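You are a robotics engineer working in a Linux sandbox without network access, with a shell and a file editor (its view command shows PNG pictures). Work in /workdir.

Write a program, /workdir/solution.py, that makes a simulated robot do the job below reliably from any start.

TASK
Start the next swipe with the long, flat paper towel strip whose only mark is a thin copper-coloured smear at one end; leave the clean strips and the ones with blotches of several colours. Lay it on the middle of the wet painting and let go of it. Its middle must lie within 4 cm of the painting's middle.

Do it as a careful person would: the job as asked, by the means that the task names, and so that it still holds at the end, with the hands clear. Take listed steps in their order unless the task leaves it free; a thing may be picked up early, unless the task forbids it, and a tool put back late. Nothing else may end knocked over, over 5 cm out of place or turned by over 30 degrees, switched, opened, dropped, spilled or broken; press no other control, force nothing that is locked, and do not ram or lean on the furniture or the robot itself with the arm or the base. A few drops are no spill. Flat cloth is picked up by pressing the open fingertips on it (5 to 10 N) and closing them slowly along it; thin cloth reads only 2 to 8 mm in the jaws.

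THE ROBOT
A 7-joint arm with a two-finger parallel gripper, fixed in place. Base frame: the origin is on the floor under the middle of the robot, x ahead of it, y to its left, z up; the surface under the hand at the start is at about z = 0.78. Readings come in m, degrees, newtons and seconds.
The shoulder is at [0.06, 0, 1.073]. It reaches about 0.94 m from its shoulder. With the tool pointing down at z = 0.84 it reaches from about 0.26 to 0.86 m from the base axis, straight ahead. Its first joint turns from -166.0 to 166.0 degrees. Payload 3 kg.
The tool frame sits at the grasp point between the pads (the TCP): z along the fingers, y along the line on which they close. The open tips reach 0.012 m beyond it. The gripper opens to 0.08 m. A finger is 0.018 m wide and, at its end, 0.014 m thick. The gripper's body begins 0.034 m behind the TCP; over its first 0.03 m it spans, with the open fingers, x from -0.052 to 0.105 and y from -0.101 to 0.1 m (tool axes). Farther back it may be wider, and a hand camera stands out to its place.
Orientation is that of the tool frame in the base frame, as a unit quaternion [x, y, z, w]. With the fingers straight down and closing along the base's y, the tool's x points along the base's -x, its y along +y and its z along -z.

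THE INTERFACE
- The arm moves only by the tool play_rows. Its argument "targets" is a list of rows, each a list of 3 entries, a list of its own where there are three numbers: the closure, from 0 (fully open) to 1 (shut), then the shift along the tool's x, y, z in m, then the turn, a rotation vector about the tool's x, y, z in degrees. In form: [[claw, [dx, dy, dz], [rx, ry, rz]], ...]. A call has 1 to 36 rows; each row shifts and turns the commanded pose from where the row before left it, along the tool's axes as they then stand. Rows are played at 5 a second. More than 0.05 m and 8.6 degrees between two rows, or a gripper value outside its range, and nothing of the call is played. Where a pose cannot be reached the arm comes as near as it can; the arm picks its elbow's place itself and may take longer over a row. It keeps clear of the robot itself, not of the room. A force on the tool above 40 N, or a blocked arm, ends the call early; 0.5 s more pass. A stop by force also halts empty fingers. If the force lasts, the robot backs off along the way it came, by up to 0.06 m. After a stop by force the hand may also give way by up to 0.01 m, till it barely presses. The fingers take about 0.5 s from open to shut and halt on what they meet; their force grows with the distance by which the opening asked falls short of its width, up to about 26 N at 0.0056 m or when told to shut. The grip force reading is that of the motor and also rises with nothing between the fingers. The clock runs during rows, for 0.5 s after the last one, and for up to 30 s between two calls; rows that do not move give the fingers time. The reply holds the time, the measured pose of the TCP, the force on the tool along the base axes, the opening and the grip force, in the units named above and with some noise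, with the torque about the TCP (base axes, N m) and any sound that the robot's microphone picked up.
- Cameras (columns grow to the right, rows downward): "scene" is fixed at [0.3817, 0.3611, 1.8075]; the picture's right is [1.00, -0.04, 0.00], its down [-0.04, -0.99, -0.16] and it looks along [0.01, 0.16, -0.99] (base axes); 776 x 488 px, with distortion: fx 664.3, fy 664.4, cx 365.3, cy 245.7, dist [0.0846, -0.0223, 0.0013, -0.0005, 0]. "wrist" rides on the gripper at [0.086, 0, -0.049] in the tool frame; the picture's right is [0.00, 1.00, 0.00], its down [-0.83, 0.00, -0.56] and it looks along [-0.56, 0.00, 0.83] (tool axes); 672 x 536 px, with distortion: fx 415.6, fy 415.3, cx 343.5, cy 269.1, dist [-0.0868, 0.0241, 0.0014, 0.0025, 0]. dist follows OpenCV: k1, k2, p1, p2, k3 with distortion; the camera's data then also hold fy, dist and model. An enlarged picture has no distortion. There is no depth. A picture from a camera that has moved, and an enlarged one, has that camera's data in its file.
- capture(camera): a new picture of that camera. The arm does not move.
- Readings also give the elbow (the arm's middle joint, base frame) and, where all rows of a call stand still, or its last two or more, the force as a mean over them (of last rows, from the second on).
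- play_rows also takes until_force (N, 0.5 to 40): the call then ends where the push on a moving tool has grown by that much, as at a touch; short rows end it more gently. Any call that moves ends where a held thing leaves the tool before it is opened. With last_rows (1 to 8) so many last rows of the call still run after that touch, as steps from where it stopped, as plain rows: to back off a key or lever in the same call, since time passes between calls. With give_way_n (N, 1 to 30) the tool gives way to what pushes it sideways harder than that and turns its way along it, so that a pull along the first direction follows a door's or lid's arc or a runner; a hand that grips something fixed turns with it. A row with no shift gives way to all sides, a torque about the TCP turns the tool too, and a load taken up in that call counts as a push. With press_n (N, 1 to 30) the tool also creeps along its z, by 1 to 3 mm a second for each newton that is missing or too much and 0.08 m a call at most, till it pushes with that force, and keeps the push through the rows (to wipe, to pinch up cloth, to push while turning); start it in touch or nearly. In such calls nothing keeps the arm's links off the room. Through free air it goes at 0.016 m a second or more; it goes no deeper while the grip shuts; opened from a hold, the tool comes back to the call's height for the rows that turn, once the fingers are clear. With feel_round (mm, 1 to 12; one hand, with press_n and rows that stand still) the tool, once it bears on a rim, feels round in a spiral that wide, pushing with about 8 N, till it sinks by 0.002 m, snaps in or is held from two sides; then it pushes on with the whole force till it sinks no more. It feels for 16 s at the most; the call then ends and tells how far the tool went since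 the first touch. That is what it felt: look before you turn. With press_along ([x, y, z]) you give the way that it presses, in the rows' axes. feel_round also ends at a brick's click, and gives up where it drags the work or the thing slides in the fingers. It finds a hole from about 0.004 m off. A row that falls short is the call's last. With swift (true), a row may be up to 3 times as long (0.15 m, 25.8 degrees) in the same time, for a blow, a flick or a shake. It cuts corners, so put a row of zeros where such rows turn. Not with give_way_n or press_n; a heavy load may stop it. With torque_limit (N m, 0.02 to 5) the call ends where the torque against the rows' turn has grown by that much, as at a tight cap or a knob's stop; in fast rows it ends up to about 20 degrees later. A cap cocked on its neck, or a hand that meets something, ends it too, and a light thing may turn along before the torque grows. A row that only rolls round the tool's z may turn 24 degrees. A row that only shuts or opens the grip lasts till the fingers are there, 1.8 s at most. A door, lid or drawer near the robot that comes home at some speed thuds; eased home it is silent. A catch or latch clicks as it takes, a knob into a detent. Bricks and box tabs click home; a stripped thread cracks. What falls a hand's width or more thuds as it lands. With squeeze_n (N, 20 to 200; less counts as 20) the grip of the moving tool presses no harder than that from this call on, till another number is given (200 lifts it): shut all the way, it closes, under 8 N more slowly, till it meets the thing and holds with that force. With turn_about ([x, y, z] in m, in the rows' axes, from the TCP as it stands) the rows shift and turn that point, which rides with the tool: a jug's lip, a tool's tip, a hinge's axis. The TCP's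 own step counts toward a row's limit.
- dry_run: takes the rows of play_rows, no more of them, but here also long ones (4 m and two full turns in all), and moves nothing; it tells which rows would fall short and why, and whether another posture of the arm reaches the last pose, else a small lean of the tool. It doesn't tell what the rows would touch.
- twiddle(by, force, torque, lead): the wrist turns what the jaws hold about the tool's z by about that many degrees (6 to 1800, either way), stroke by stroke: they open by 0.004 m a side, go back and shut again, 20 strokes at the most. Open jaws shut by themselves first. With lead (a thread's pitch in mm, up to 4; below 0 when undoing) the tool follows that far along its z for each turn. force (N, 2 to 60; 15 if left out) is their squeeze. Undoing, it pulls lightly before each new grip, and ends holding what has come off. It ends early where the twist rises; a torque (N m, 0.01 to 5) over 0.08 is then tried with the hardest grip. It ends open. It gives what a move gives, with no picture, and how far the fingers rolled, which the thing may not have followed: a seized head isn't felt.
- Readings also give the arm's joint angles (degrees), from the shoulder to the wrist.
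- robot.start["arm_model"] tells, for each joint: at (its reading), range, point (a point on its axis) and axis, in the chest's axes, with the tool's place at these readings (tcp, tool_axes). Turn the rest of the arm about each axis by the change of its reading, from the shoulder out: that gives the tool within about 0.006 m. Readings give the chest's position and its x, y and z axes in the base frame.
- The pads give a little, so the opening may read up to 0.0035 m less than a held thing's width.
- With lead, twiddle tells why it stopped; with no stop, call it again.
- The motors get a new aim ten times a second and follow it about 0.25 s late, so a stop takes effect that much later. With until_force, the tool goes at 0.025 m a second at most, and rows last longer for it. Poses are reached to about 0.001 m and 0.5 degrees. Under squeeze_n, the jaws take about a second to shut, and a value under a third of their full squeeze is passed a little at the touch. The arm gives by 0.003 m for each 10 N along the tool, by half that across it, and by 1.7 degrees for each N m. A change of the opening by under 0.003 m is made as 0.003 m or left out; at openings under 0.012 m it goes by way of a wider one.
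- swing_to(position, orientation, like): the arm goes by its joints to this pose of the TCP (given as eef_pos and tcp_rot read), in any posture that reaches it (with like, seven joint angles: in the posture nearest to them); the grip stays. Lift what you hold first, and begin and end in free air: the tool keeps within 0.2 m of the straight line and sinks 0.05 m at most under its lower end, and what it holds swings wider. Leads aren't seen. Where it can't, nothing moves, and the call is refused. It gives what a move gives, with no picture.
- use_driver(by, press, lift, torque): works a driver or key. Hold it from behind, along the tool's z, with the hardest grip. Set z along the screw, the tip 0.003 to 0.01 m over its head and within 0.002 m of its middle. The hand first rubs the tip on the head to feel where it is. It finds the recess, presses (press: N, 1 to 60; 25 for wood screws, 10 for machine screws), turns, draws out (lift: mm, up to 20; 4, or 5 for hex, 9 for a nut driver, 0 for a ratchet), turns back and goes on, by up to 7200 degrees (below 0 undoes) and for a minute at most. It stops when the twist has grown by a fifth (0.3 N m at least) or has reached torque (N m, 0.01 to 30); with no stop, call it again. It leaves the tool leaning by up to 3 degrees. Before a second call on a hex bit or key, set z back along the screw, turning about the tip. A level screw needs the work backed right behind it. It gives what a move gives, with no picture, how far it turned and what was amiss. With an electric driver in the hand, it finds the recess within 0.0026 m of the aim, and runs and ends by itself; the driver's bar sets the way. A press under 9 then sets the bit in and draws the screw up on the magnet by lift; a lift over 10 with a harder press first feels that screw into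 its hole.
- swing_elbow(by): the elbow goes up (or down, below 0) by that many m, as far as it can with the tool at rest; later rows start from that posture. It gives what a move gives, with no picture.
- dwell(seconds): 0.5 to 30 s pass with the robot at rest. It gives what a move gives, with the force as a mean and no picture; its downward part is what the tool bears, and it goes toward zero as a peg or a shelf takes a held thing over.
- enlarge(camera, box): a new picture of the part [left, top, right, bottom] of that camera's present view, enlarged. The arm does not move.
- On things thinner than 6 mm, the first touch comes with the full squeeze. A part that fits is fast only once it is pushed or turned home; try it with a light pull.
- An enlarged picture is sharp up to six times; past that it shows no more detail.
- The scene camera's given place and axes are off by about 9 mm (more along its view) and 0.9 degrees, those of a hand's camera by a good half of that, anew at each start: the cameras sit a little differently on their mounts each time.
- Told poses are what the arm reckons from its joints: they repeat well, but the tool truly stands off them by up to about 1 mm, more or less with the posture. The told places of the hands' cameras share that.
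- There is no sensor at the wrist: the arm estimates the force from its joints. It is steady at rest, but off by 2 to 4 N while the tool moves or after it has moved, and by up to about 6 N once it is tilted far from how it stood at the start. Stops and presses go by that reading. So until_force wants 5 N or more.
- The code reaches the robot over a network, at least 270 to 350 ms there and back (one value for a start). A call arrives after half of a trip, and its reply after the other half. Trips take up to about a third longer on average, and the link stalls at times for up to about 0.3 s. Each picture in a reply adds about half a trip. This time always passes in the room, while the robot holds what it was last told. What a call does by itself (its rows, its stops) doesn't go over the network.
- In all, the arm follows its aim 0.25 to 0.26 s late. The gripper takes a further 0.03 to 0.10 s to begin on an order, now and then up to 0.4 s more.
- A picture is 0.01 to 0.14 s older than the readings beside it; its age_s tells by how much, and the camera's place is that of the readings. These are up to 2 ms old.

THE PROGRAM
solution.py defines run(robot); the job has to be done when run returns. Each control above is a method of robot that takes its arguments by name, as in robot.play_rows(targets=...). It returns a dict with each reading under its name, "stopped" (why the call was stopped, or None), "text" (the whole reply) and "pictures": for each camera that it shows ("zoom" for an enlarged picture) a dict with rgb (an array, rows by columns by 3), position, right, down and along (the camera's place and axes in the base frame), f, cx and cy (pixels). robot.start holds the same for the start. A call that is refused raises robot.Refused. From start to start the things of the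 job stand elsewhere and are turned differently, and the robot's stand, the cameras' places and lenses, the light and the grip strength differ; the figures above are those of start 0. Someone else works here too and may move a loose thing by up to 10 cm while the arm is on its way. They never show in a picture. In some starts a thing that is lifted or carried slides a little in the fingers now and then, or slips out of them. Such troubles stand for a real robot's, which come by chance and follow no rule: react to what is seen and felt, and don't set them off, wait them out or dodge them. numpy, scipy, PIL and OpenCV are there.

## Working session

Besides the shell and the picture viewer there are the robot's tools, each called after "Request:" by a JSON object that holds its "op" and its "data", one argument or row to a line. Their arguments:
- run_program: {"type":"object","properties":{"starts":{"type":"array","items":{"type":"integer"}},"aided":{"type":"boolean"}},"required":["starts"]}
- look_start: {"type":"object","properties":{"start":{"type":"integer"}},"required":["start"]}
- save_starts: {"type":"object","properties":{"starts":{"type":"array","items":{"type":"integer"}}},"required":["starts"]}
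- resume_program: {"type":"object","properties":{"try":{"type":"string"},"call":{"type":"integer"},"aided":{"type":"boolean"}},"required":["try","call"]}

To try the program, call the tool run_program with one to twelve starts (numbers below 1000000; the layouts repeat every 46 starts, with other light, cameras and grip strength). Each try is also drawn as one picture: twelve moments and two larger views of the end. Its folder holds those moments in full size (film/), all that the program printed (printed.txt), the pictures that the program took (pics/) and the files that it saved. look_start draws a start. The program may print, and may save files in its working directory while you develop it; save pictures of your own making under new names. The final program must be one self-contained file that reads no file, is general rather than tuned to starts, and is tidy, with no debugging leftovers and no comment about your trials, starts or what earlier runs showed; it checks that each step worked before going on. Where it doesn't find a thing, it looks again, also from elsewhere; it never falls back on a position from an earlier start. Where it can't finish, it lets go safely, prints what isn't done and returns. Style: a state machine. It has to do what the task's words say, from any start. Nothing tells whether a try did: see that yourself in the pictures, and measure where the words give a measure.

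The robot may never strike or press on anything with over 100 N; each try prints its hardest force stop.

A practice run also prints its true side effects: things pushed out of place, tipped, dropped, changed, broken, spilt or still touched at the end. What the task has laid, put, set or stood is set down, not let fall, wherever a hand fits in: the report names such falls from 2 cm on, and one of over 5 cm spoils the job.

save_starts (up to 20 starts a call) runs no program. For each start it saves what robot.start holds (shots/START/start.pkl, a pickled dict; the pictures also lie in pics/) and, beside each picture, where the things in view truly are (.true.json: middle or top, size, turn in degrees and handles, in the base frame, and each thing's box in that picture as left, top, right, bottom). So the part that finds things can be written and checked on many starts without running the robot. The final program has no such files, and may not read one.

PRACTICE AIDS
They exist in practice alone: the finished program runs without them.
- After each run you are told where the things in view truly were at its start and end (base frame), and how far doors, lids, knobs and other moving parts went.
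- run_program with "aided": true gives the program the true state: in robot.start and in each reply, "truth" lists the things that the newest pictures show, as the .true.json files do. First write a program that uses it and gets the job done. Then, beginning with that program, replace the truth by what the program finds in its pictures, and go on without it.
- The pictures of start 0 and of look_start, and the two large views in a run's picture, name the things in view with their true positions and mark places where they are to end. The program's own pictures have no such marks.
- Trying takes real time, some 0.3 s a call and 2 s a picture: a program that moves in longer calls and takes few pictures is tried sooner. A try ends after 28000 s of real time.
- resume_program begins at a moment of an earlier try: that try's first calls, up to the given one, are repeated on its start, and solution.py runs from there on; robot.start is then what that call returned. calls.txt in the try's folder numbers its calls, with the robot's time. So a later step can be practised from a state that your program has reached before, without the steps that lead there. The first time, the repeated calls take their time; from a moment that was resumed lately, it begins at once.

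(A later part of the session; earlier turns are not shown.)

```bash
    blotches = face & (np.ptp(tint, axis=2) > 0.35) & ~copper
    if blotches.sum() * view.step ** 2 > 2e-5:
        return np.inf
    white = (np.ptp(tint, axis=2) < 0.18) & (tint[..., 0] > -0.17)
    ends = np.array([strip.centre + along * STRIP_SIZE[0] * heading(strip.yaw)
                     + across * STRIP_SIZE[1] * heading(strip.yaw + 90)
                     for along in (-0.5, 0.5) for across in np.linspace(-0.5, 0.5, 7)])
    labels, count = ndimage.label(ndimage.binary_closing(copper, iterations=2))
    nearest = np.inf
    for label in range(1, count + 1):
        mark = labels == label
        length = max(cv2.minAreaRect(np.argwhere(mark).astype(np.float32))[1]) * view.step
        if not 0.016 < length < 0.07 or mark.sum() * view.step ** 2 > length ** 2 / 3.5:
            continue
        rim = ndimage.maximum_filter(mark, 17) & ~ndimage.maximum_filter(mark, 7)
        if white[rim].mean() > 0.7:
            gaps = np.linalg.norm(ends - view.places[mark].mean(0), axis=1)
            nearest = min(nearest, gaps.min())
    return nearest


def colour_change(before, after, steady):
    """How much brighter and how much warmer each cell has become, the exposure aside."""
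    change = cv2.GaussianBlur(after.log - before.log, (0, 0), 0.002 / after.step)
    change -= np.median(change[steady], axis=0)
    return change.mean(2), change[..., 0] - change[..., 2]


def paper_evidence(reference, picture, painting, canvas_z):
    """A top view and, for each cell, how much speaks for the strip lying there now (-1 to 1)."""
    old = reference.painting
    turn = wrap(painting.yaw - old.yaw, 180)
    centre = (reference.strip.centre + painting.centre) / 2
    offset = centre - painting.centre
    old_centre = old.centre + np.linalg.norm(offset) * heading(bearing(offset) - turn)
    grid = (1.0, 0.002)

    before, after = (TopView(p, TABLE_Z, centre, 0.0, *grid) for p in (reference.picture, picture))
    seen = before.seen & after.seen
    brighter, warmer = colour_change(before, after, seen)
    tint = after.tint()
    pale = (np.ptp(tint, axis=2) < 0.2) & (tint[..., 0] > -0.6)
    stayed = (brighter > -0.1) & (warmer > -0.014)
    came = (brighter > 0.07) | ((warmer > 0.014) & (brighter > -0.1))
    paper = np.where(inside(after.places, reference.strip, STRIP_SIZE), stayed, came) & pale
    on_table = np.where(paper, 1.0, -0.6) * (seen & ~inside(after.places, old, CANVAS_SIZE))

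    before = TopView(reference.picture, canvas_z, old_centre, -turn, *grid)
    after = TopView(picture, canvas_z, centre, 0.0, *grid)
    canvas = inside(after.places, painting, CANVAS_SIZE)
    seen = before.seen & after.seen
    brighter, warmer = colour_change(before, after, seen & canvas)
    on_canvas = np.where((np.abs(brighter) > 0.06) | (np.abs(warmer) > 0.02), 1.0, -0.6) * seen
    return after, np.where(canvas, on_canvas, on_table)


def find_moved_strip(view, evidence):
    """The strip-sized box with the most evidence in it, and the places of its paper."""
    length, width = np.array(STRIP_SIZE) / view.step
    box = best_boxes(view, [evidence], np.arange(-90, 90, 3),
                     lambda layer: box_mean(layer, 0.9 * length, 0.85 * width))[0]
    if box.score < 0.1:
        return None, None
    solid = ndimage.binary_opening(ndimage.binary_closing(evidence > 0, iterations=2), iterations=4)
    paper = view.places[solid & inside(view.places, box, STRIP_SIZE, 0.015)]
    if len(paper) < 0.35 * length * width:
        return None, None
    return outward(box._replace(centre=paper.mean(0))), paper


# Matching pictures

def matching_places(first, second, usable, radius):
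    """The places of the same spots in two top views of one grid, as far as they move as one."""
    a, b = (cv2.GaussianBlur(view.log.mean(2), (0, 0), 1.0) for view in (first, second))
    half, far = 12, int(radius / first.step)
    inner = [ndimage.minimum_filter(mask, 2 * half + 3, mode="constant")
             for mask in (usable & first.seen, second.seen)]
    corners = cv2.goodFeaturesToTrack(a, 120, 0.003, 8, mask=inner[0].astype(np.uint8), blockSize=7)
    if corners is None:
        return None
    b, allowed = np.pad(b, far + half, "edge"), np.pad(inner[1], far)
    pairs = []
    for col, row in corners[:, 0].astype(int):
        patch = a[row - half:row + half + 1, col - half:col + half + 1]
        around = b[row:row + 2 * (far + half) + 1, col:col + 2 * (far + half) + 1]
        match = cv2.matchTemplate(around, patch, cv2.TM_CCOEFF_NORMED)
        shown = allowed[row:row + 2 * far + 1, col:col + 2 * far + 1]
        _, peak, _, (u, v) = cv2.minMaxLoc(match * shown)
        if peak > 0.85 and 0 < u < 2 * far and 0 < v < 2 * far:
            du, dv = (np.clip(0.5 * (m[0] - m[2]) / min(m[0] - 2 * m[1] + m[2], -1e-6), -1, 1)
                      for m in (match[v, u - 1:u + 2], match[v - 1:v + 2, u]))
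            pairs.append([[col, row], [col + u + du - far, row + v + dv - far]])
    if len(pairs) < 6:
        return None
    cells = np.ascontiguousarray(np.float32(pairs).swapaxes(0, 1))
    _, inliers = cv2.estimateAffinePartial2D(*cells, ransacReprojThreshold=0.004 / first.step)
    return first.place(cells[:, inliers[:, 0] > 0]) if inliers.sum() >= 6 else None


def follow_painting(old_picture, old, picture, z):
    """Where the painting of an earlier picture is now, from whatever part of it shows."""
    views = [TopView(p, z, old.centre, old.yaw, 0.7, 0.0015) for p in (old_picture, picture)]
    places = matching_places(*views, inside(views[0].places, old, CANVAS_SIZE), 0.13)
    if places is None:
        return None
    if np.median(np.linalg.norm(places[1] - places[0], axis=1)) < 0.002:
        return old
    middles = places.mean(1)
    before, after = (places - middles[:, None]) @ [1, 1j]
    turn = np.degrees(np.angle(np.vdot(before, after)))
    offset = old.centre - middles[0]
    centre = middles[1] + np.linalg.norm(offset) * heading(bearing(offset) + turn)
    return Box(centre, old.yaw + turn, old.score)


def tie_pictures(scene, wrist, painting, centre, on_canvas):
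    """Spots on the canvas, or on the table, that both cameras show."""
    z = TABLE_Z + CANVAS_HEIGHT * on_canvas
    views = [TopView(picture, z, centre, 0.0, 0.6, 0.0015) for picture in (scene, wrist)]
    if on_canvas:
        usable = inside(views[0].places, painting, CANVAS_SIZE)
    else:
        usable = ~inside(views[0].places, painting, CANVAS_SIZE, 0.03)
    places = matching_places(*views, usable, 0.07)
    if places is None:
        return None
    return Tie(scene.data, wrist.data, scene.project(at_height(places[0], z)),
               wrist.project(at_height(places[1], z)), on_canvas)


def finger_column(pictures):
    """The column midway between the two finger pads, which are dark in all the wrist pictures."""
    brightest = np.max([p.rgb.max(2) / np.percentile(p.rgb, 90) for p in pictures], axis=0)
    dark = brightest[int(FINGER_ROW * len(brightest)):] < 0.42
    labels, count = ndimage.label(ndimage.binary_opening(dark, iterations=4))
    if count < 2:
        return None
    areas = np.bincount(labels.ravel())[1:]
    pads = np.argsort(-areas)[:2]
    if areas[pads[1]] < 0.6 * areas[pads[0]]:
        return None
    left, right = sorted((np.nonzero(labels == pad + 1)[1] for pad in pads), key=np.mean)
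    return (np.percentile(left, 98) + np.percentile(right, 2)) / 2


def calibrate(ties, wrist, tcp, column):
    """The cameras' mounting errors and the canvas's height that make the ties agree.

    `column` is where the point `tcp` shows in the picture `wrist`, if that is known.
    """
    spread = np.r_[0.009, 0.009, 0.018, np.radians([0.9] * 3),
                   [0.004] * 3, np.radians([0.5] * 3), 0.01]

    def misfit(scaled):
        x = scaled * spread
        gaps = []
        for tie in ties:
            z = TABLE_Z + (CANVAS_HEIGHT + x[12]) * tie.on_canvas
            gaps.append(Picture(tie.scene, x[:6]).on_plane(tie.scene_pixels, z)
                        - Picture(tie.wrist, x[6:12]).on_plane(tie.wrist_pixels, z))
        gaps = np.concatenate(gaps).ravel() / 0.001
        aside = 0.0 if column is None else Picture(wrist.data, x[6:12]).project(tcp)[0] - column
        return np.r_[np.sign(gaps) * np.sqrt(np.log1p(gaps ** 2)) / 2, aside / 1.5, scaled]

    x = least_squares(misfit, np.zeros(13)).x * spread
    return x[:6], x[6:12], CANVAS_HEIGHT + x[12]


# The robot

class CannotFinish(Exception):
    """The job has to be given up; the text says why."""


class StripLost(Exception):
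    """The strip is no longer between the fingers."""


def orientation(pose):
    """The fingers point down, leaning by `tilt` toward `yaw`, and close across that direction."""
    return Rotation.from_euler("ZY", [pose.yaw, 180 - pose.tilt], degrees=True)


class Arm:
    """Moves and pictures in terms of the base frame."""

    def __init__(self, robot):
        self.robot = robot
        self.reading = robot.start
        self.opening = FULL_OPENING
        self.holding = False
        self.fixes = {"scene": np.zeros(6), "wrist": np.zeros(6)}

    @property
    def position(self):
        return np.array(self.reading["eef_pos"])

    @property
    def rotation(self):
        return Rotation.from_quat(self.reading["tcp_rot"])

    @property
    def pose(self):
        _, y_axis, z_axis = self.rotation.as_matrix().T
        yaw = bearing(y_axis) - 90
        tilt = np.degrees(np.arctan2(z_axis[:2] @ heading(yaw), -z_axis[2]))
        return Pose(self.position[:2], self.position[2], yaw, tilt)

    def row(self, shift=(0, 0, 0), turn=(0, 0, 0)):
        closure = 1 - self.opening / FULL_OPENING
        return [float(closure), [float(v) for v in shift], [float(v) for v in turn]]

    def play(self, rows, **options):
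        """Plays the rows and tells why they were stopped, if they were."""
        for first in range(0, len(rows), 36):
            self.reading = self.robot.play_rows(targets=rows[first:first + 36], **options)
            if self.holding and self.reading["opening"] < HELD_OPENING:
                self.holding = False
                raise StripLost
            if self.reading["stopped"]:
                break
        return self.reading["stopped"]

    def rows_to(self, pose, speed):
        """Rows that lead to the pose on an arc about the shoulder, easing in and out."""
        start, rotation = self.position, self.rotation
        polar = np.array([[distance(p[:2], SHOULDER), bearing(p[:2] - SHOULDER), p[2]]
                          for p in (start, at_height(pose.place, pose.z))])
        change = polar[1] - polar[0]
        change[1] = wrap(change[1])
        turn = (rotation.inv() * orientation(pose)).as_rotvec(degrees=True)
        length = np.linalg.norm(change * [1, np.radians(polar[:, 0].max()), 1])
        count = int(max(length / (0.2 * speed), np.linalg.norm(turn) / 8))
        shares = np.r_[0, np.arange(count + 1) + 0.5, count + 1] / (count + 1)
        points = [at_height(SHOULDER + radius * heading(angle), z)
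                  for radius, angle, z in polar[0] + shares[:, None] * change]
        rows = []
        for share, part, shift in zip(shares, np.diff(shares), np.diff(points, axis=0)):
            axes = rotation * Rotation.from_rotvec(share * turn, degrees=True)
            rows.append(self.row(axes.inv().apply(shift), part * turn))
        return rows

    def move(self, pose, speed=0.22):
        for _ in range(2):
            stopped = self.play(self.rows_to(pose, speed))
            if distance(self.position, at_height(pose.place, pose.z)) < 0.012:
                return
        raise CannotFinish(f"the arm did not get where it had to ({stopped or 'out of reach'})")

    def rise(self, z, speed=0.15):
        if self.position[2] < z - 0.005:
            self.move(self.within_reach(self.pose._replace(z=z)), speed)

    def reaches(self, pose):
        """Whether the pose can be reached with a little to spare."""
        place = pose.place + 0.005 * heading(bearing(pose.place - SHOULDER))
        back = self.rotation.inv()
        row = self.row(back.apply(at_height(place, pose.z) - self.position),
                       (back * orientation(pose)).as_rotvec(degrees=True))
        return "would fall short" not in self.robot.dry_run(targets=[row])["text"]

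    def within_reach(self, pose):
        """The pose, drawn in toward the shoulder as far as needed."""
        for _ in range(15):
            if distance(pose.place, SHOULDER) < 0.7 or self.reaches(pose):
                break
            pose = pose._replace(place=pose.place - 0.012 * heading(bearing(pose.place - SHOULDER)))
        return pose

    def touch(self, pose):
        """Sinks toward and past the pose until the tips bear; tells whether that was near it."""
        for _ in range(3):
            stopped = self.play(self.rows_to(pose._replace(z=pose.z - 0.012), 0.015), until_force=5)
            if self.position[2] < pose.z + 0.004:
                return bool(stopped)
        return self.position[2] < pose.z + 0.008

    def finger_rows(self, opening, count):
        rows = []
        for self.opening in np.linspace(self.opening, opening, count + 1)[1:]:
            rows.append(self.row())
        return rows

    def pinch(self):
        """Presses the tips on the paper and shuts them slowly along it."""
        rows = [self.row()] * 4 + self.finger_rows(0.0, 11)
        self.play(rows + [self.row()] * 2, press_n=PINCH_FORCE)
        self.holding = self.reading["opening"] >= HELD_OPENING

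    def release(self):
        self.holding = False
        self.play(self.finger_rows(0.056, 5))

    def capture(self, camera):
        data = self.robot.capture(camera=camera)["pictures"][camera]
        if camera == "wrist":
            data = dict(data, clear_rows=FINGER_ROW)
        return Picture(data, self.fixes[camera])

    def enlarge(self, places):
        """An enlarged scene picture of the part of the table that holds these places."""
        scene = Picture(self.robot.start["pictures"]["scene"], self.fixes["scene"])
        pixels = scene.project(at_height(places, TABLE_Z))
        low = np.clip(pixels.min(0), 0, scene.size - 100)
        high = np.clip(pixels.max(0), low + 100, scene.size)
        reply = self.robot.enlarge(camera="scene", box=[int(v) for v in (*low, *high)])
        return Picture(reply["pictures"]["zoom"], self.fixes["scene"])


# The job

class State(Enum):
    SURVEY = auto()
    MEASURE = auto()
    APPROACH = auto()
    PINCH = auto()
    CARRY = auto()
    LAY = auto()
    PUT_BACK = auto()
    INSPECT = auto()
    DONE = auto()


Reference = namedtuple("Reference", "picture painting strip")
MAX_VISITS = 6


class Job:
    """Each state is a method that does one step, checks it and names the next state."""

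    def __init__(self, robot):
        self.arm = Arm(robot)
        self.visits = Counter()
        scene = Picture(robot.start["pictures"]["scene"], np.zeros(6))
        self.work_bearing = bearing(scene.on_plane(scene.middle, TABLE_Z)[0] - SHOULDER)
        self.canvas_z = TABLE_Z + CANVAS_HEIGHT
        self.height_error = 0.0     # felt heights less seen ones
        self.painting = None
        self.strip = None
        self.other_strips = []
        self.reference = None       # the table as it was before the strip was touched
        self.paper = None           # the places that a creased strip covers
        self.lead = PINCH_LEAD
        self.landing = None

    def run(self):
        steps = {State.SURVEY: self.survey, State.MEASURE: self.measure,
                 State.APPROACH: self.approach, State.PINCH: self.pinch, State.CARRY: self.carry,
                 State.LAY: self.lay, State.PUT_BACK: self.put_back, State.INSPECT: self.inspect}
        state = State.SURVEY
        while state is not State.DONE:
            self.visits[state] += 1
            if self.visits[state] > MAX_VISITS:
                raise CannotFinish(f"the step '{state.name.lower()}' keeps failing")
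            try:
                state = steps[state]()
            except StripLost:
                print("The strip has slipped out of the fingers.")
                state = State.INSPECT

    def park(self, side=-1):
        """Draws the open hand out of the scene camera's view of the work."""
        self.arm.rise(TABLE_Z + 0.15)
        self.arm.opening = FULL_OPENING
        yaw = self.work_bearing + 40 * side
        self.arm.move(Pose(SHOULDER + 0.32 * heading(yaw), TRAVEL_Z, yaw))

    def survey(self):
        """Finds the painting and the strip; every further visit looks from somewhere else."""
        look = self.visits[State.SURVEY]
        camera = "scene" if look <= 3 else "wrist"
        if camera == "wrist":
            yaw = self.work_bearing + 30 * (look - 5)
            self.arm.move(Pose(SHOULDER + 0.38 * heading(yaw), TRAVEL_Z + 0.1, yaw, 10))
        elif look > 1:
            self.park(-1 if look == 2 else 1)
        picture = self.arm.capture(camera)
        self.painting = find_painting(picture, self.canvas_z) or self.painting
        self.strip = self.strip or self.choose_strip(picture, camera, 0.025 if look == 1 else 0.125)
        if self.painting and self.strip:
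            return State.MEASURE
        if look == MAX_VISITS:
            raise CannotFinish(f"the {'strip' if self.painting else 'painting'} was not found")
        return State.SURVEY

    def choose_strip(self, picture, camera, limit):
        """The unblotched strip whose end is nearest to a copper smear, and within the limit."""
        centre = SHOULDER + 0.5 * heading(self.work_bearing)
        view = TopView(picture, TABLE_Z, centre, 0.0, 1.3, 0.0025)
        strips = fit_strips(view, np.arange(-90, 90, 2), 5)
        gaps = []
        for strip in strips:
            close = self.arm.enlarge(circle(strip.centre, 0.21)) if camera == "scene" else picture
            gaps.append(smear_distance(close, strip))
        if min(gaps, default=np.inf) > limit:
            return None
        chosen = strips.pop(int(np.argmin(gaps)))
        self.other_strips = strips
        return chosen

    def overview(self):
        home = self.reference.strip if self.reference else self.strip
        return self.arm.enlarge(np.r_[circle(home.centre, 0.2), circle(self.painting.centre, 0.3)])

    def over_strip(self, height):
        place = self.strip.centre - 0.05 * heading(self.strip.yaw)
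        self.arm.move(Pose(place, TABLE_Z + height, self.strip.yaw))
        return self.arm.capture("wrist")

    def measure(self):
        """Calibrates the cameras against each other and measures the painting with them."""
        self.park()
        scene = self.overview()
        self.painting = find_painting(scene, self.canvas_z) or self.painting
        away = bearing(self.painting.centre - SHOULDER)
        yaw = away + np.copysign(30, wrap(away - self.strip.yaw))
        place = self.painting.centre - 0.16 * heading(yaw)
        self.arm.move(self.arm.within_reach(Pose(place, TRAVEL_Z, yaw, 5)))
        far = self.arm.capture("wrist")
        near = self.over_strip(0.22)
        ties = [tie_pictures(scene, far, self.painting, self.painting.centre, True),
                tie_pictures(scene, near, self.painting, self.strip.centre, False),
                tie_pictures(scene, far, self.painting, place, False)]
        now = follow_painting(scene, self.painting, self.overview(), self.canvas_z)
        if not (ties[0] and ties[1]) or (now and now is not self.painting):
            return State.MEASURE
        fixes = self.arm.fixes
        fixes["scene"], fixes["wrist"], height = calibrate(
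            [tie for tie in ties if tie], near, self.arm.position, finger_column([far, near]))
        self.canvas_z = TABLE_Z + height
        scene = Picture(scene.data, fixes["scene"])
        painting, strip = find_painting(scene, self.canvas_z), self.follow_strip(scene)
        if not (painting and strip):
            return State.MEASURE
        self.painting, self.strip = painting, strip
        self.reference = Reference(scene, painting, strip)
        self.strip = self.follow_strip(Picture(near.data, fixes["wrist"])) or strip
        return State.APPROACH

    def follow_strip(self, picture):
        """The chosen strip in a new picture, even if someone has shifted it."""
        last = self.strip
        view = TopView(picture, TABLE_Z, last.centre, last.yaw, 0.6, 0.002)
        strips = [strip for strip in fit_strips(view, np.arange(-90, 90, 2), 3)
                  if distance(strip.centre, last.centre) < 0.15
                  and not any(distance(strip.centre, other.centre) < 0.06
                              and abs(wrap(strip.yaw - other.yaw, 180)) < 15
                              for other in self.other_strips)]
        if not strips:
            return None
        rough = max(strips, key=lambda strip: strip.score - 3 * distance(strip.centre, last.centre))
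        view = TopView(picture, TABLE_Z, rough.centre, rough.yaw, 0.28, 0.001)
        fine = fit_strips(view, np.arange(-3, 3.1, 0.5), 1)
        return fine[0] if fine and distance(fine[0].centre, rough.centre) < 0.01 else rough

    def approach(self):
        """Checks from close by that the strip still lies where the hand is going."""
        strip = self.follow_strip(self.over_strip(0.08))
        if strip and distance(strip.centre, self.strip.centre) < 0.012:
            self.strip = strip
            return State.PINCH
        strip = self.follow_strip(self.over_strip(0.25))
        if not strip:
            return State.MEASURE
        self.strip = strip
        return State.APPROACH

    def grip_pose(self):
        """A level spot of the strip, as near as possible to the best one, and its lead."""
        strip = self.strip
        ahead, aside = heading(strip.yaw), heading(strip.yaw + 90)
        for lead in sorted(PINCH_LEAD + np.arange(-0.1, 0.08, 0.01),
                           key=lambda lead: abs(lead - PINCH_LEAD)):
            place = strip.centre - lead * ahead
            if self.paper is not None:
                band = self.paper[np.abs((self.paper - place) @ ahead) < 0.012]
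                if len(band) < 100:
                    continue
                place = place + np.percentile((band - place) @ aside, [3, 97]).mean() * aside
            tips = place + np.outer([-0.03, 0.03], aside)
            if distance(place, SHOULDER) > UPRIGHT_REACH:
                continue
            if inside(tips, self.painting, CANVAS_SIZE, -0.012).all():
                return Pose(place, self.canvas_z + TIP_LENGTH, strip.yaw), lead
            if not inside(tips, self.painting, CANVAS_SIZE, 0.03).any():
                return Pose(place, TABLE_Z + TIP_LENGTH, strip.yaw), lead
        raise CannotFinish("the strip lies where the fingers cannot pinch it")

    def hang(self):
        """The height above a surface at which the held strip is clear of it."""
        return 0.085 + abs(self.lead)

    def pinch(self):
        """Pinches the strip across its width and lifts it."""
        grip, self.lead = self.grip_pose()
        self.arm.opening = PINCH_OPENING if self.paper is None else PINCH_OPENING + 0.007
        if distance(self.arm.pose.place, grip.place) > 0.06:
            self.arm.move(self.arm.within_reach(grip._replace(z=self.canvas_z + 0.08)))
        self.arm.move(grip._replace(z=grip.z + 0.035), 0.12)
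        self.arm.move(grip._replace(z=grip.z + 0.009), 0.06)
        if self.arm.touch(grip):
            self.arm.pinch()
        if not self.arm.holding:
            print("The pinch did not take the strip.")
            self.arm.release()
            return State.INSPECT
        self.height_error = self.arm.position[2] - grip.z
        self.arm.rise(self.canvas_z + self.hang(), 0.1)
        return State.CARRY

    def landing_pose(self, middle, z, yaw, tilt):
        """Where the hand lets go so that the strip's middle comes to lie at `middle`."""
        lean = np.radians(tilt)
        lowest = max(TIP_LENGTH, BODY_CORNER[0] * np.sin(lean) - BODY_CORNER[1] * np.cos(lean))
        return Pose(middle - self.lead * heading(yaw),
                    z + self.height_error + lowest + RELEASE_GAP, yaw, tilt)

    def hover(self):
        """Goes above the landing, offset so that a long hanging end is drawn out on the way down."""
        offset = np.sign(self.lead) * 1.5 * max(abs(self.lead) - PINCH_LEAD, 0)
        above = self.landing._replace(place=self.landing.place + offset * heading(self.landing.yaw),
                                      z=self.canvas_z + self.hang())
        self.arm.move(self.arm.within_reach(above), 0.11)

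    def carry(self):
        """Brings the strip over the painting's middle and checks that this has not moved."""
        yaw = bearing(self.painting.centre - SHOULDER)
        options = ((20, 0), (25, 0), (25, 0.008), (25, 0.016), (25, 0.024), (33, 0.018), (33, 0.03))
        poses = (self.landing_pose(self.painting.centre - short * heading(yaw), self.canvas_z,
                                   yaw, tilt) for tilt, short in options)
        self.landing = next(filter(self.arm.reaches, poses), None)
        if self.landing is None:
            if self.lead < 0:
                return State.PUT_BACK
            raise CannotFinish("the painting's middle is out of reach")
        self.hover()
        painting = self.see_painting(self.overview())
        if painting is None:
            self.arm.move(self.arm.pose._replace(place=self.reference.strip.centre), 0.11)
            picture = self.overview()
            painting = self.see_painting(picture) or find_painting(picture, self.canvas_z)
            if painting is None:
                return State.CARRY
            self.hover()
        moved = distance(painting.centre, self.painting.centre) > 0.006
        self.painting = painting
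        return State.CARRY if moved else State.LAY

    def see_painting(self, picture):
        return follow_painting(self.reference.picture, self.reference.painting, picture,
                               self.canvas_z)

    def lay(self):
        """Lowers the strip until it rests, opens the fingers and lifts them off it."""
        self.arm.move(self.landing, 0.035)
        self.arm.release()
        back = self.landing.place - 0.04 * heading(self.landing.yaw)
        self.arm.move(self.landing._replace(place=back, z=self.landing.z + 0.1), 0.12)
        return State.INSPECT

    def put_back(self):
        """Lays the strip where it came from, to be gripped anew or to be left there."""
        home = self.reference.strip
        self.arm.rise(self.canvas_z + self.hang(), 0.1)
        self.landing = self.landing_pose(home.centre, TABLE_Z, home.yaw, 0)
        self.hover()
        return self.lay()

    def inspect(self):
        """Looks where the strip has come to lie, with the hand out of the way."""
        self.park()
        picture = self.overview()
        painting = self.see_painting(picture) or find_painting(picture, self.canvas_z)
        if painting is None:
            return State.INSPECT
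        self.painting = painting
        evidence = paper_evidence(self.reference, picture, painting, self.canvas_z)
        strip, self.paper = find_moved_strip(*evidence)
        if strip is None:
            return State.INSPECT
        self.strip = strip
        miss = distance(strip.centre, painting.centre)
        print(f"The strip's middle lies {100 * miss:.1f} cm from the painting's middle.")
        return State.DONE if miss < TOLERANCE - 0.004 else State.PINCH

    def let_go(self):
        """Sets down what is held, if that can be done, and clears the hand."""
        for step in (self.put_back, self.arm.release):
            if self.arm.holding:
                self.attempt(step)
        self.attempt(self.park)

    def attempt(self, step):
        try:
            step()
        except (CannotFinish, StripLost, self.arm.robot.Refused) as trouble:
            print(f"While clearing up: {trouble!r}")


def run(robot):
    job = Job(robot)
    try:
        job.run()
        print("Done: the strip lies on the middle of the painting and the hand is clear.")
    except (CannotFinish, robot.Refused) as trouble:
        job.let_go()
        print(f"Not done: the strip is not known to lie on the painting's middle, as {trouble}.")
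E
cat > dev/harness.py <<'E'


# ---- development harness (not part of the final program)
import pickle as _pk, os as _os
_run = run
def _pick(plist):
    for i,p in enumerate(plist):
        try: _os.close(_os.open(f'/workdir/dev/q/{i}',_os.O_CREAT|_os.O_EXCL)); return p
        except FileExistsError: pass
def run(robot):
    mode=_pick(MODES); log=open('log.txt','w'); np.set_printoptions(precision=4,suppress=True,linewidth=200)
    if mode: print('MODE',mode)
    def wrapm(name):
        f=getattr(Job,name)
        def g(self,*a):
            if name=='carry' and mode and mode[0]=='drop' and self.visits[State.CARRY]==1:
                yaw=bearing(self.painting.centre-SHOULDER); p=self.arm.pose; k=mode[1]
                self.arm.move(Pose(p.place*(1-k)+k*self.painting.centre,p.z,p.yaw+k*wrap(yaw-p.yaw),20*k),.11)
                self.arm.opening=.02; r=[self.arm.row()]*3; self.arm.opening=0; self.arm.play(r+[self.arm.row()]*2)
            if name=='pinch' and mode and mode[0]=='miss':
                globals()['PINCH_OPENING']=mode[1] if self.visits[State.PINCH]==1 else .043
            try: r=f(self,*a); return r
            finally:
                print(name,'t',self.arm.reading['clock'],self.arm.position,'op',self.arm.reading['opening'],'P',self.painting and (self.painting.centre,round(float(self.painting.yaw),1),round(float(self.painting.score),2)),'S',self.strip and (self.strip.centre,round(float(self.strip.yaw),1),round(float(self.strip.score),2)),'cz %.4f he %.4f lead %.3f'%(self.canvas_z,self.height_error,self.lead),self.landing if name=='carry' else '',self.arm.fixes if name=='measure' else '',file=log,flush=True)
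        setattr(Job,name,g)
    for n in 'survey measure approach pinch carry lay put_back inspect'.split(): wrapm(n)
    cnt=Counter()
    def wrapf(name,conv):
        f=globals()[name]
        def g(*a):
            r=f(*a); cnt[name]+=1; conv(a,r,cnt[name]); return r
        globals()[name]=g
    def pic(p): return dict(p.data,position=p.position,right=p.axes[:,0],down=p.axes[:,1],along=p.axes[:,2])
    wrapf('paper_evidence',lambda a,r,n:_pk.dump((pic(a[0].picture),tuple(a[0].painting),tuple(a[0].strip),pic(a[1]),tuple(a[2]),a[3]),open(f'ev{n}.pkl','wb')))
    wrapf('smear_distance',lambda a,r,n:print('  smear',a[1].centre,round(float(a[1].score),2),round(r,4),file=log))
    wrapf('finger_column',lambda a,r,n:print('  column',r,file=log))
    wrapf('matching_places',lambda a,r,n:print('  match',None if r is None else r.shape[1],file=log,end=''))
    _run(robot)
E
cat > dev/mk.sh <<'E'
#!/bin/bash
cd /workdir; rm -f dev/q/*; (cat dev/main.py dev/harness.py; echo "MODES=${1:-[]}") > solution.py; python -m py_compile solution.py; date
E
chmod +x dev/mk.sh; dev/mk.sh
```

```text
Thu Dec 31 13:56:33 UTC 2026
```

Request:
{"op": "run_program", "data": {
  "starts": [20]
}}

```text
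start 20: the program ran to its end; ended at 70 s after 29 calls; force stops 0; side effects: none; picture: runs/011_start20/film.png
truly, at the start (base frame, m): copper-stained paper strip middle [0.167, 0.471, 0.781], its own corners [[0.276, 0.513, 0.782], [0.237, 0.565, 0.782], [0.058, 0.429, 0.78], [0.098, 0.378, 0.787]], 100% lying open; wet painting middle [0.549, 0.675, 0.801], turned -47.0 degrees; used paper strip middle [0.18, 0.615, 0.783], its own corners [[0.2, 0.536, 0.782], [0.247, 0.569, 0.782], [0.158, 0.693, 0.782], [0.114, 0.661, 0.782]], 100% lying open; torch igniter middle [-0.124, 0.689, 0.908], slid to -0.0 (shut 0.0, open 0.006); torch gas knob middle [-0.141, 0.707, 0.936], turned to 0.0 degrees (shut 0.0, open 90.0); paper towel strip middle [0.269, 0.269, 0.78], its own corners [[0.337, 0.174, 0.78], [0.375, 0.221, 0.78], [0.201, 0.363, 0.78], [0.163, 0.317, 0.78]], 100% lying open; used paper strip middle [0.149, 0.685, 0.785], its own corners [[0.123, 0.611, 0.782], [0.188, 0.615, 0.782], [0.16, 0.687, 0.784], [0.102, 0.718, 0.787]], 84% lying open; butane torch middle [-0.156, 0.721, 0.853], turned 135.0 degrees
truly, at the end (base frame, m): copper-stained paper strip middle [0.55, 0.673, 0.826], its own corners [[0.65, 0.718, 0.821], [0.605, 0.766, 0.821], [0.45, 0.632, 0.822], [0.492, 0.581, 0.821]], 89% lying open; wet painting middle [0.549, 0.675, 0.801], turned -47.0 degrees; dial middle [0.544, -0.106, 0.828], turned to 0.0 degrees (shut 0.0, open 355.0); kitchen timer middle [0.544, -0.106, 0.797], turned 150.0 degrees; paper towel strip middle [0.269, 0.269, 0.78], its own corners [[0.337, 0.174, 0.78], [0.375, 0.221, 0.78], [0.201, 0.363, 0.78], [0.163, 0.317, 0.78]], 100% lying open; paper towel strip middle [0.583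, 0.21, 0.785], its own corners [[0.697, 0.232, 0.791], [0.671, 0.286, 0.783], [0.469, 0.188, 0.78], [0.495, 0.134, 0.78]], 100% lying open; old paint brush middle [0.625, 0.185, 0.789], turned 42.0 degrees; paper towel strip middle [0.577, 0.227, 0.781], its own corners [[0.65, 0.295, 0.781], [0.598, 0.324, 0.782], [0.504, 0.159, 0.78], [0.557, 0.13, 0.78]], 100% lying open; ball stylus middle [0.621, 0.15, 0.786], turned 46.0 degrees; paper towel strip middle [0.584, 0.228, 0.783], its own corners [[0.692, 0.273, 0.78], [0.655, 0.32, 0.783], [0.477, 0.184, 0.78], [0.514, 0.136, 0.782]], 100% lying open; paper towel strip middle [0.581, 0.236, 0.782], its own corners [[0.67, 0.312, 0.781], [0.62, 0.346, 0.781], [0.493, 0.16, 0.78], [0.542, 0.126, 0.78]], 100% lying open; paper towel strip middle [0.579, 0.236, 0.78], its own corners [[0.638, 0.304, 0.78], [0.583, 0.326, 0.782], [0.519, 0.168, 0.78], [0.575, 0.146, 0.78]], 100% lying open; paper towel strip middle [0.594, 0.238, 0.782], its own corners [[0.696, 0.294, 0.78], [0.654, 0.337, 0.781], [0.492, 0.181, 0.781], [0.534, 0.138, 0.782]], 100% lying open; paper towel strip middle [0.602, 0.248, 0.781], its own corners [[0.684, 0.331, 0.78], [0.632, 0.36, 0.782], [0.521, 0.165, 0.781], [0.573, 0.135, 0.781]], 100% lying open; ball stylus middle [0.657, 0.167, 0.785], turned 50.0 degrees; water spray bottle trigger middle [0.699, -0.171, 0.96], turned to -0.0 degrees (shut 0.0, open 20.0)
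truly, parts that move: torch igniter slides from 0 (shut) to 6 (open) mm: -0 at the start, -0 to -0 on the way, -0 at the end; torch gas knob turns from 0 (shut) to 90 (open) degrees: 0 at the start, 0 to 0 on the way, 0 at the end; dial turns from 0 (shut) to 355 (open) degrees: 0 at the start, 0 to 0 on the way, 0 at the end; water spray bottle trigger turns from 0 (shut) to 20 (open) degrees: -0 at the start, -0 to -0 on the way, -0 at the end
The strip's middle lies 8.2 cm from the painting's middle.
Not done: the strip is not known to lie on the painting's middle, as the strip lies where the fingers cannot pinch it.
```

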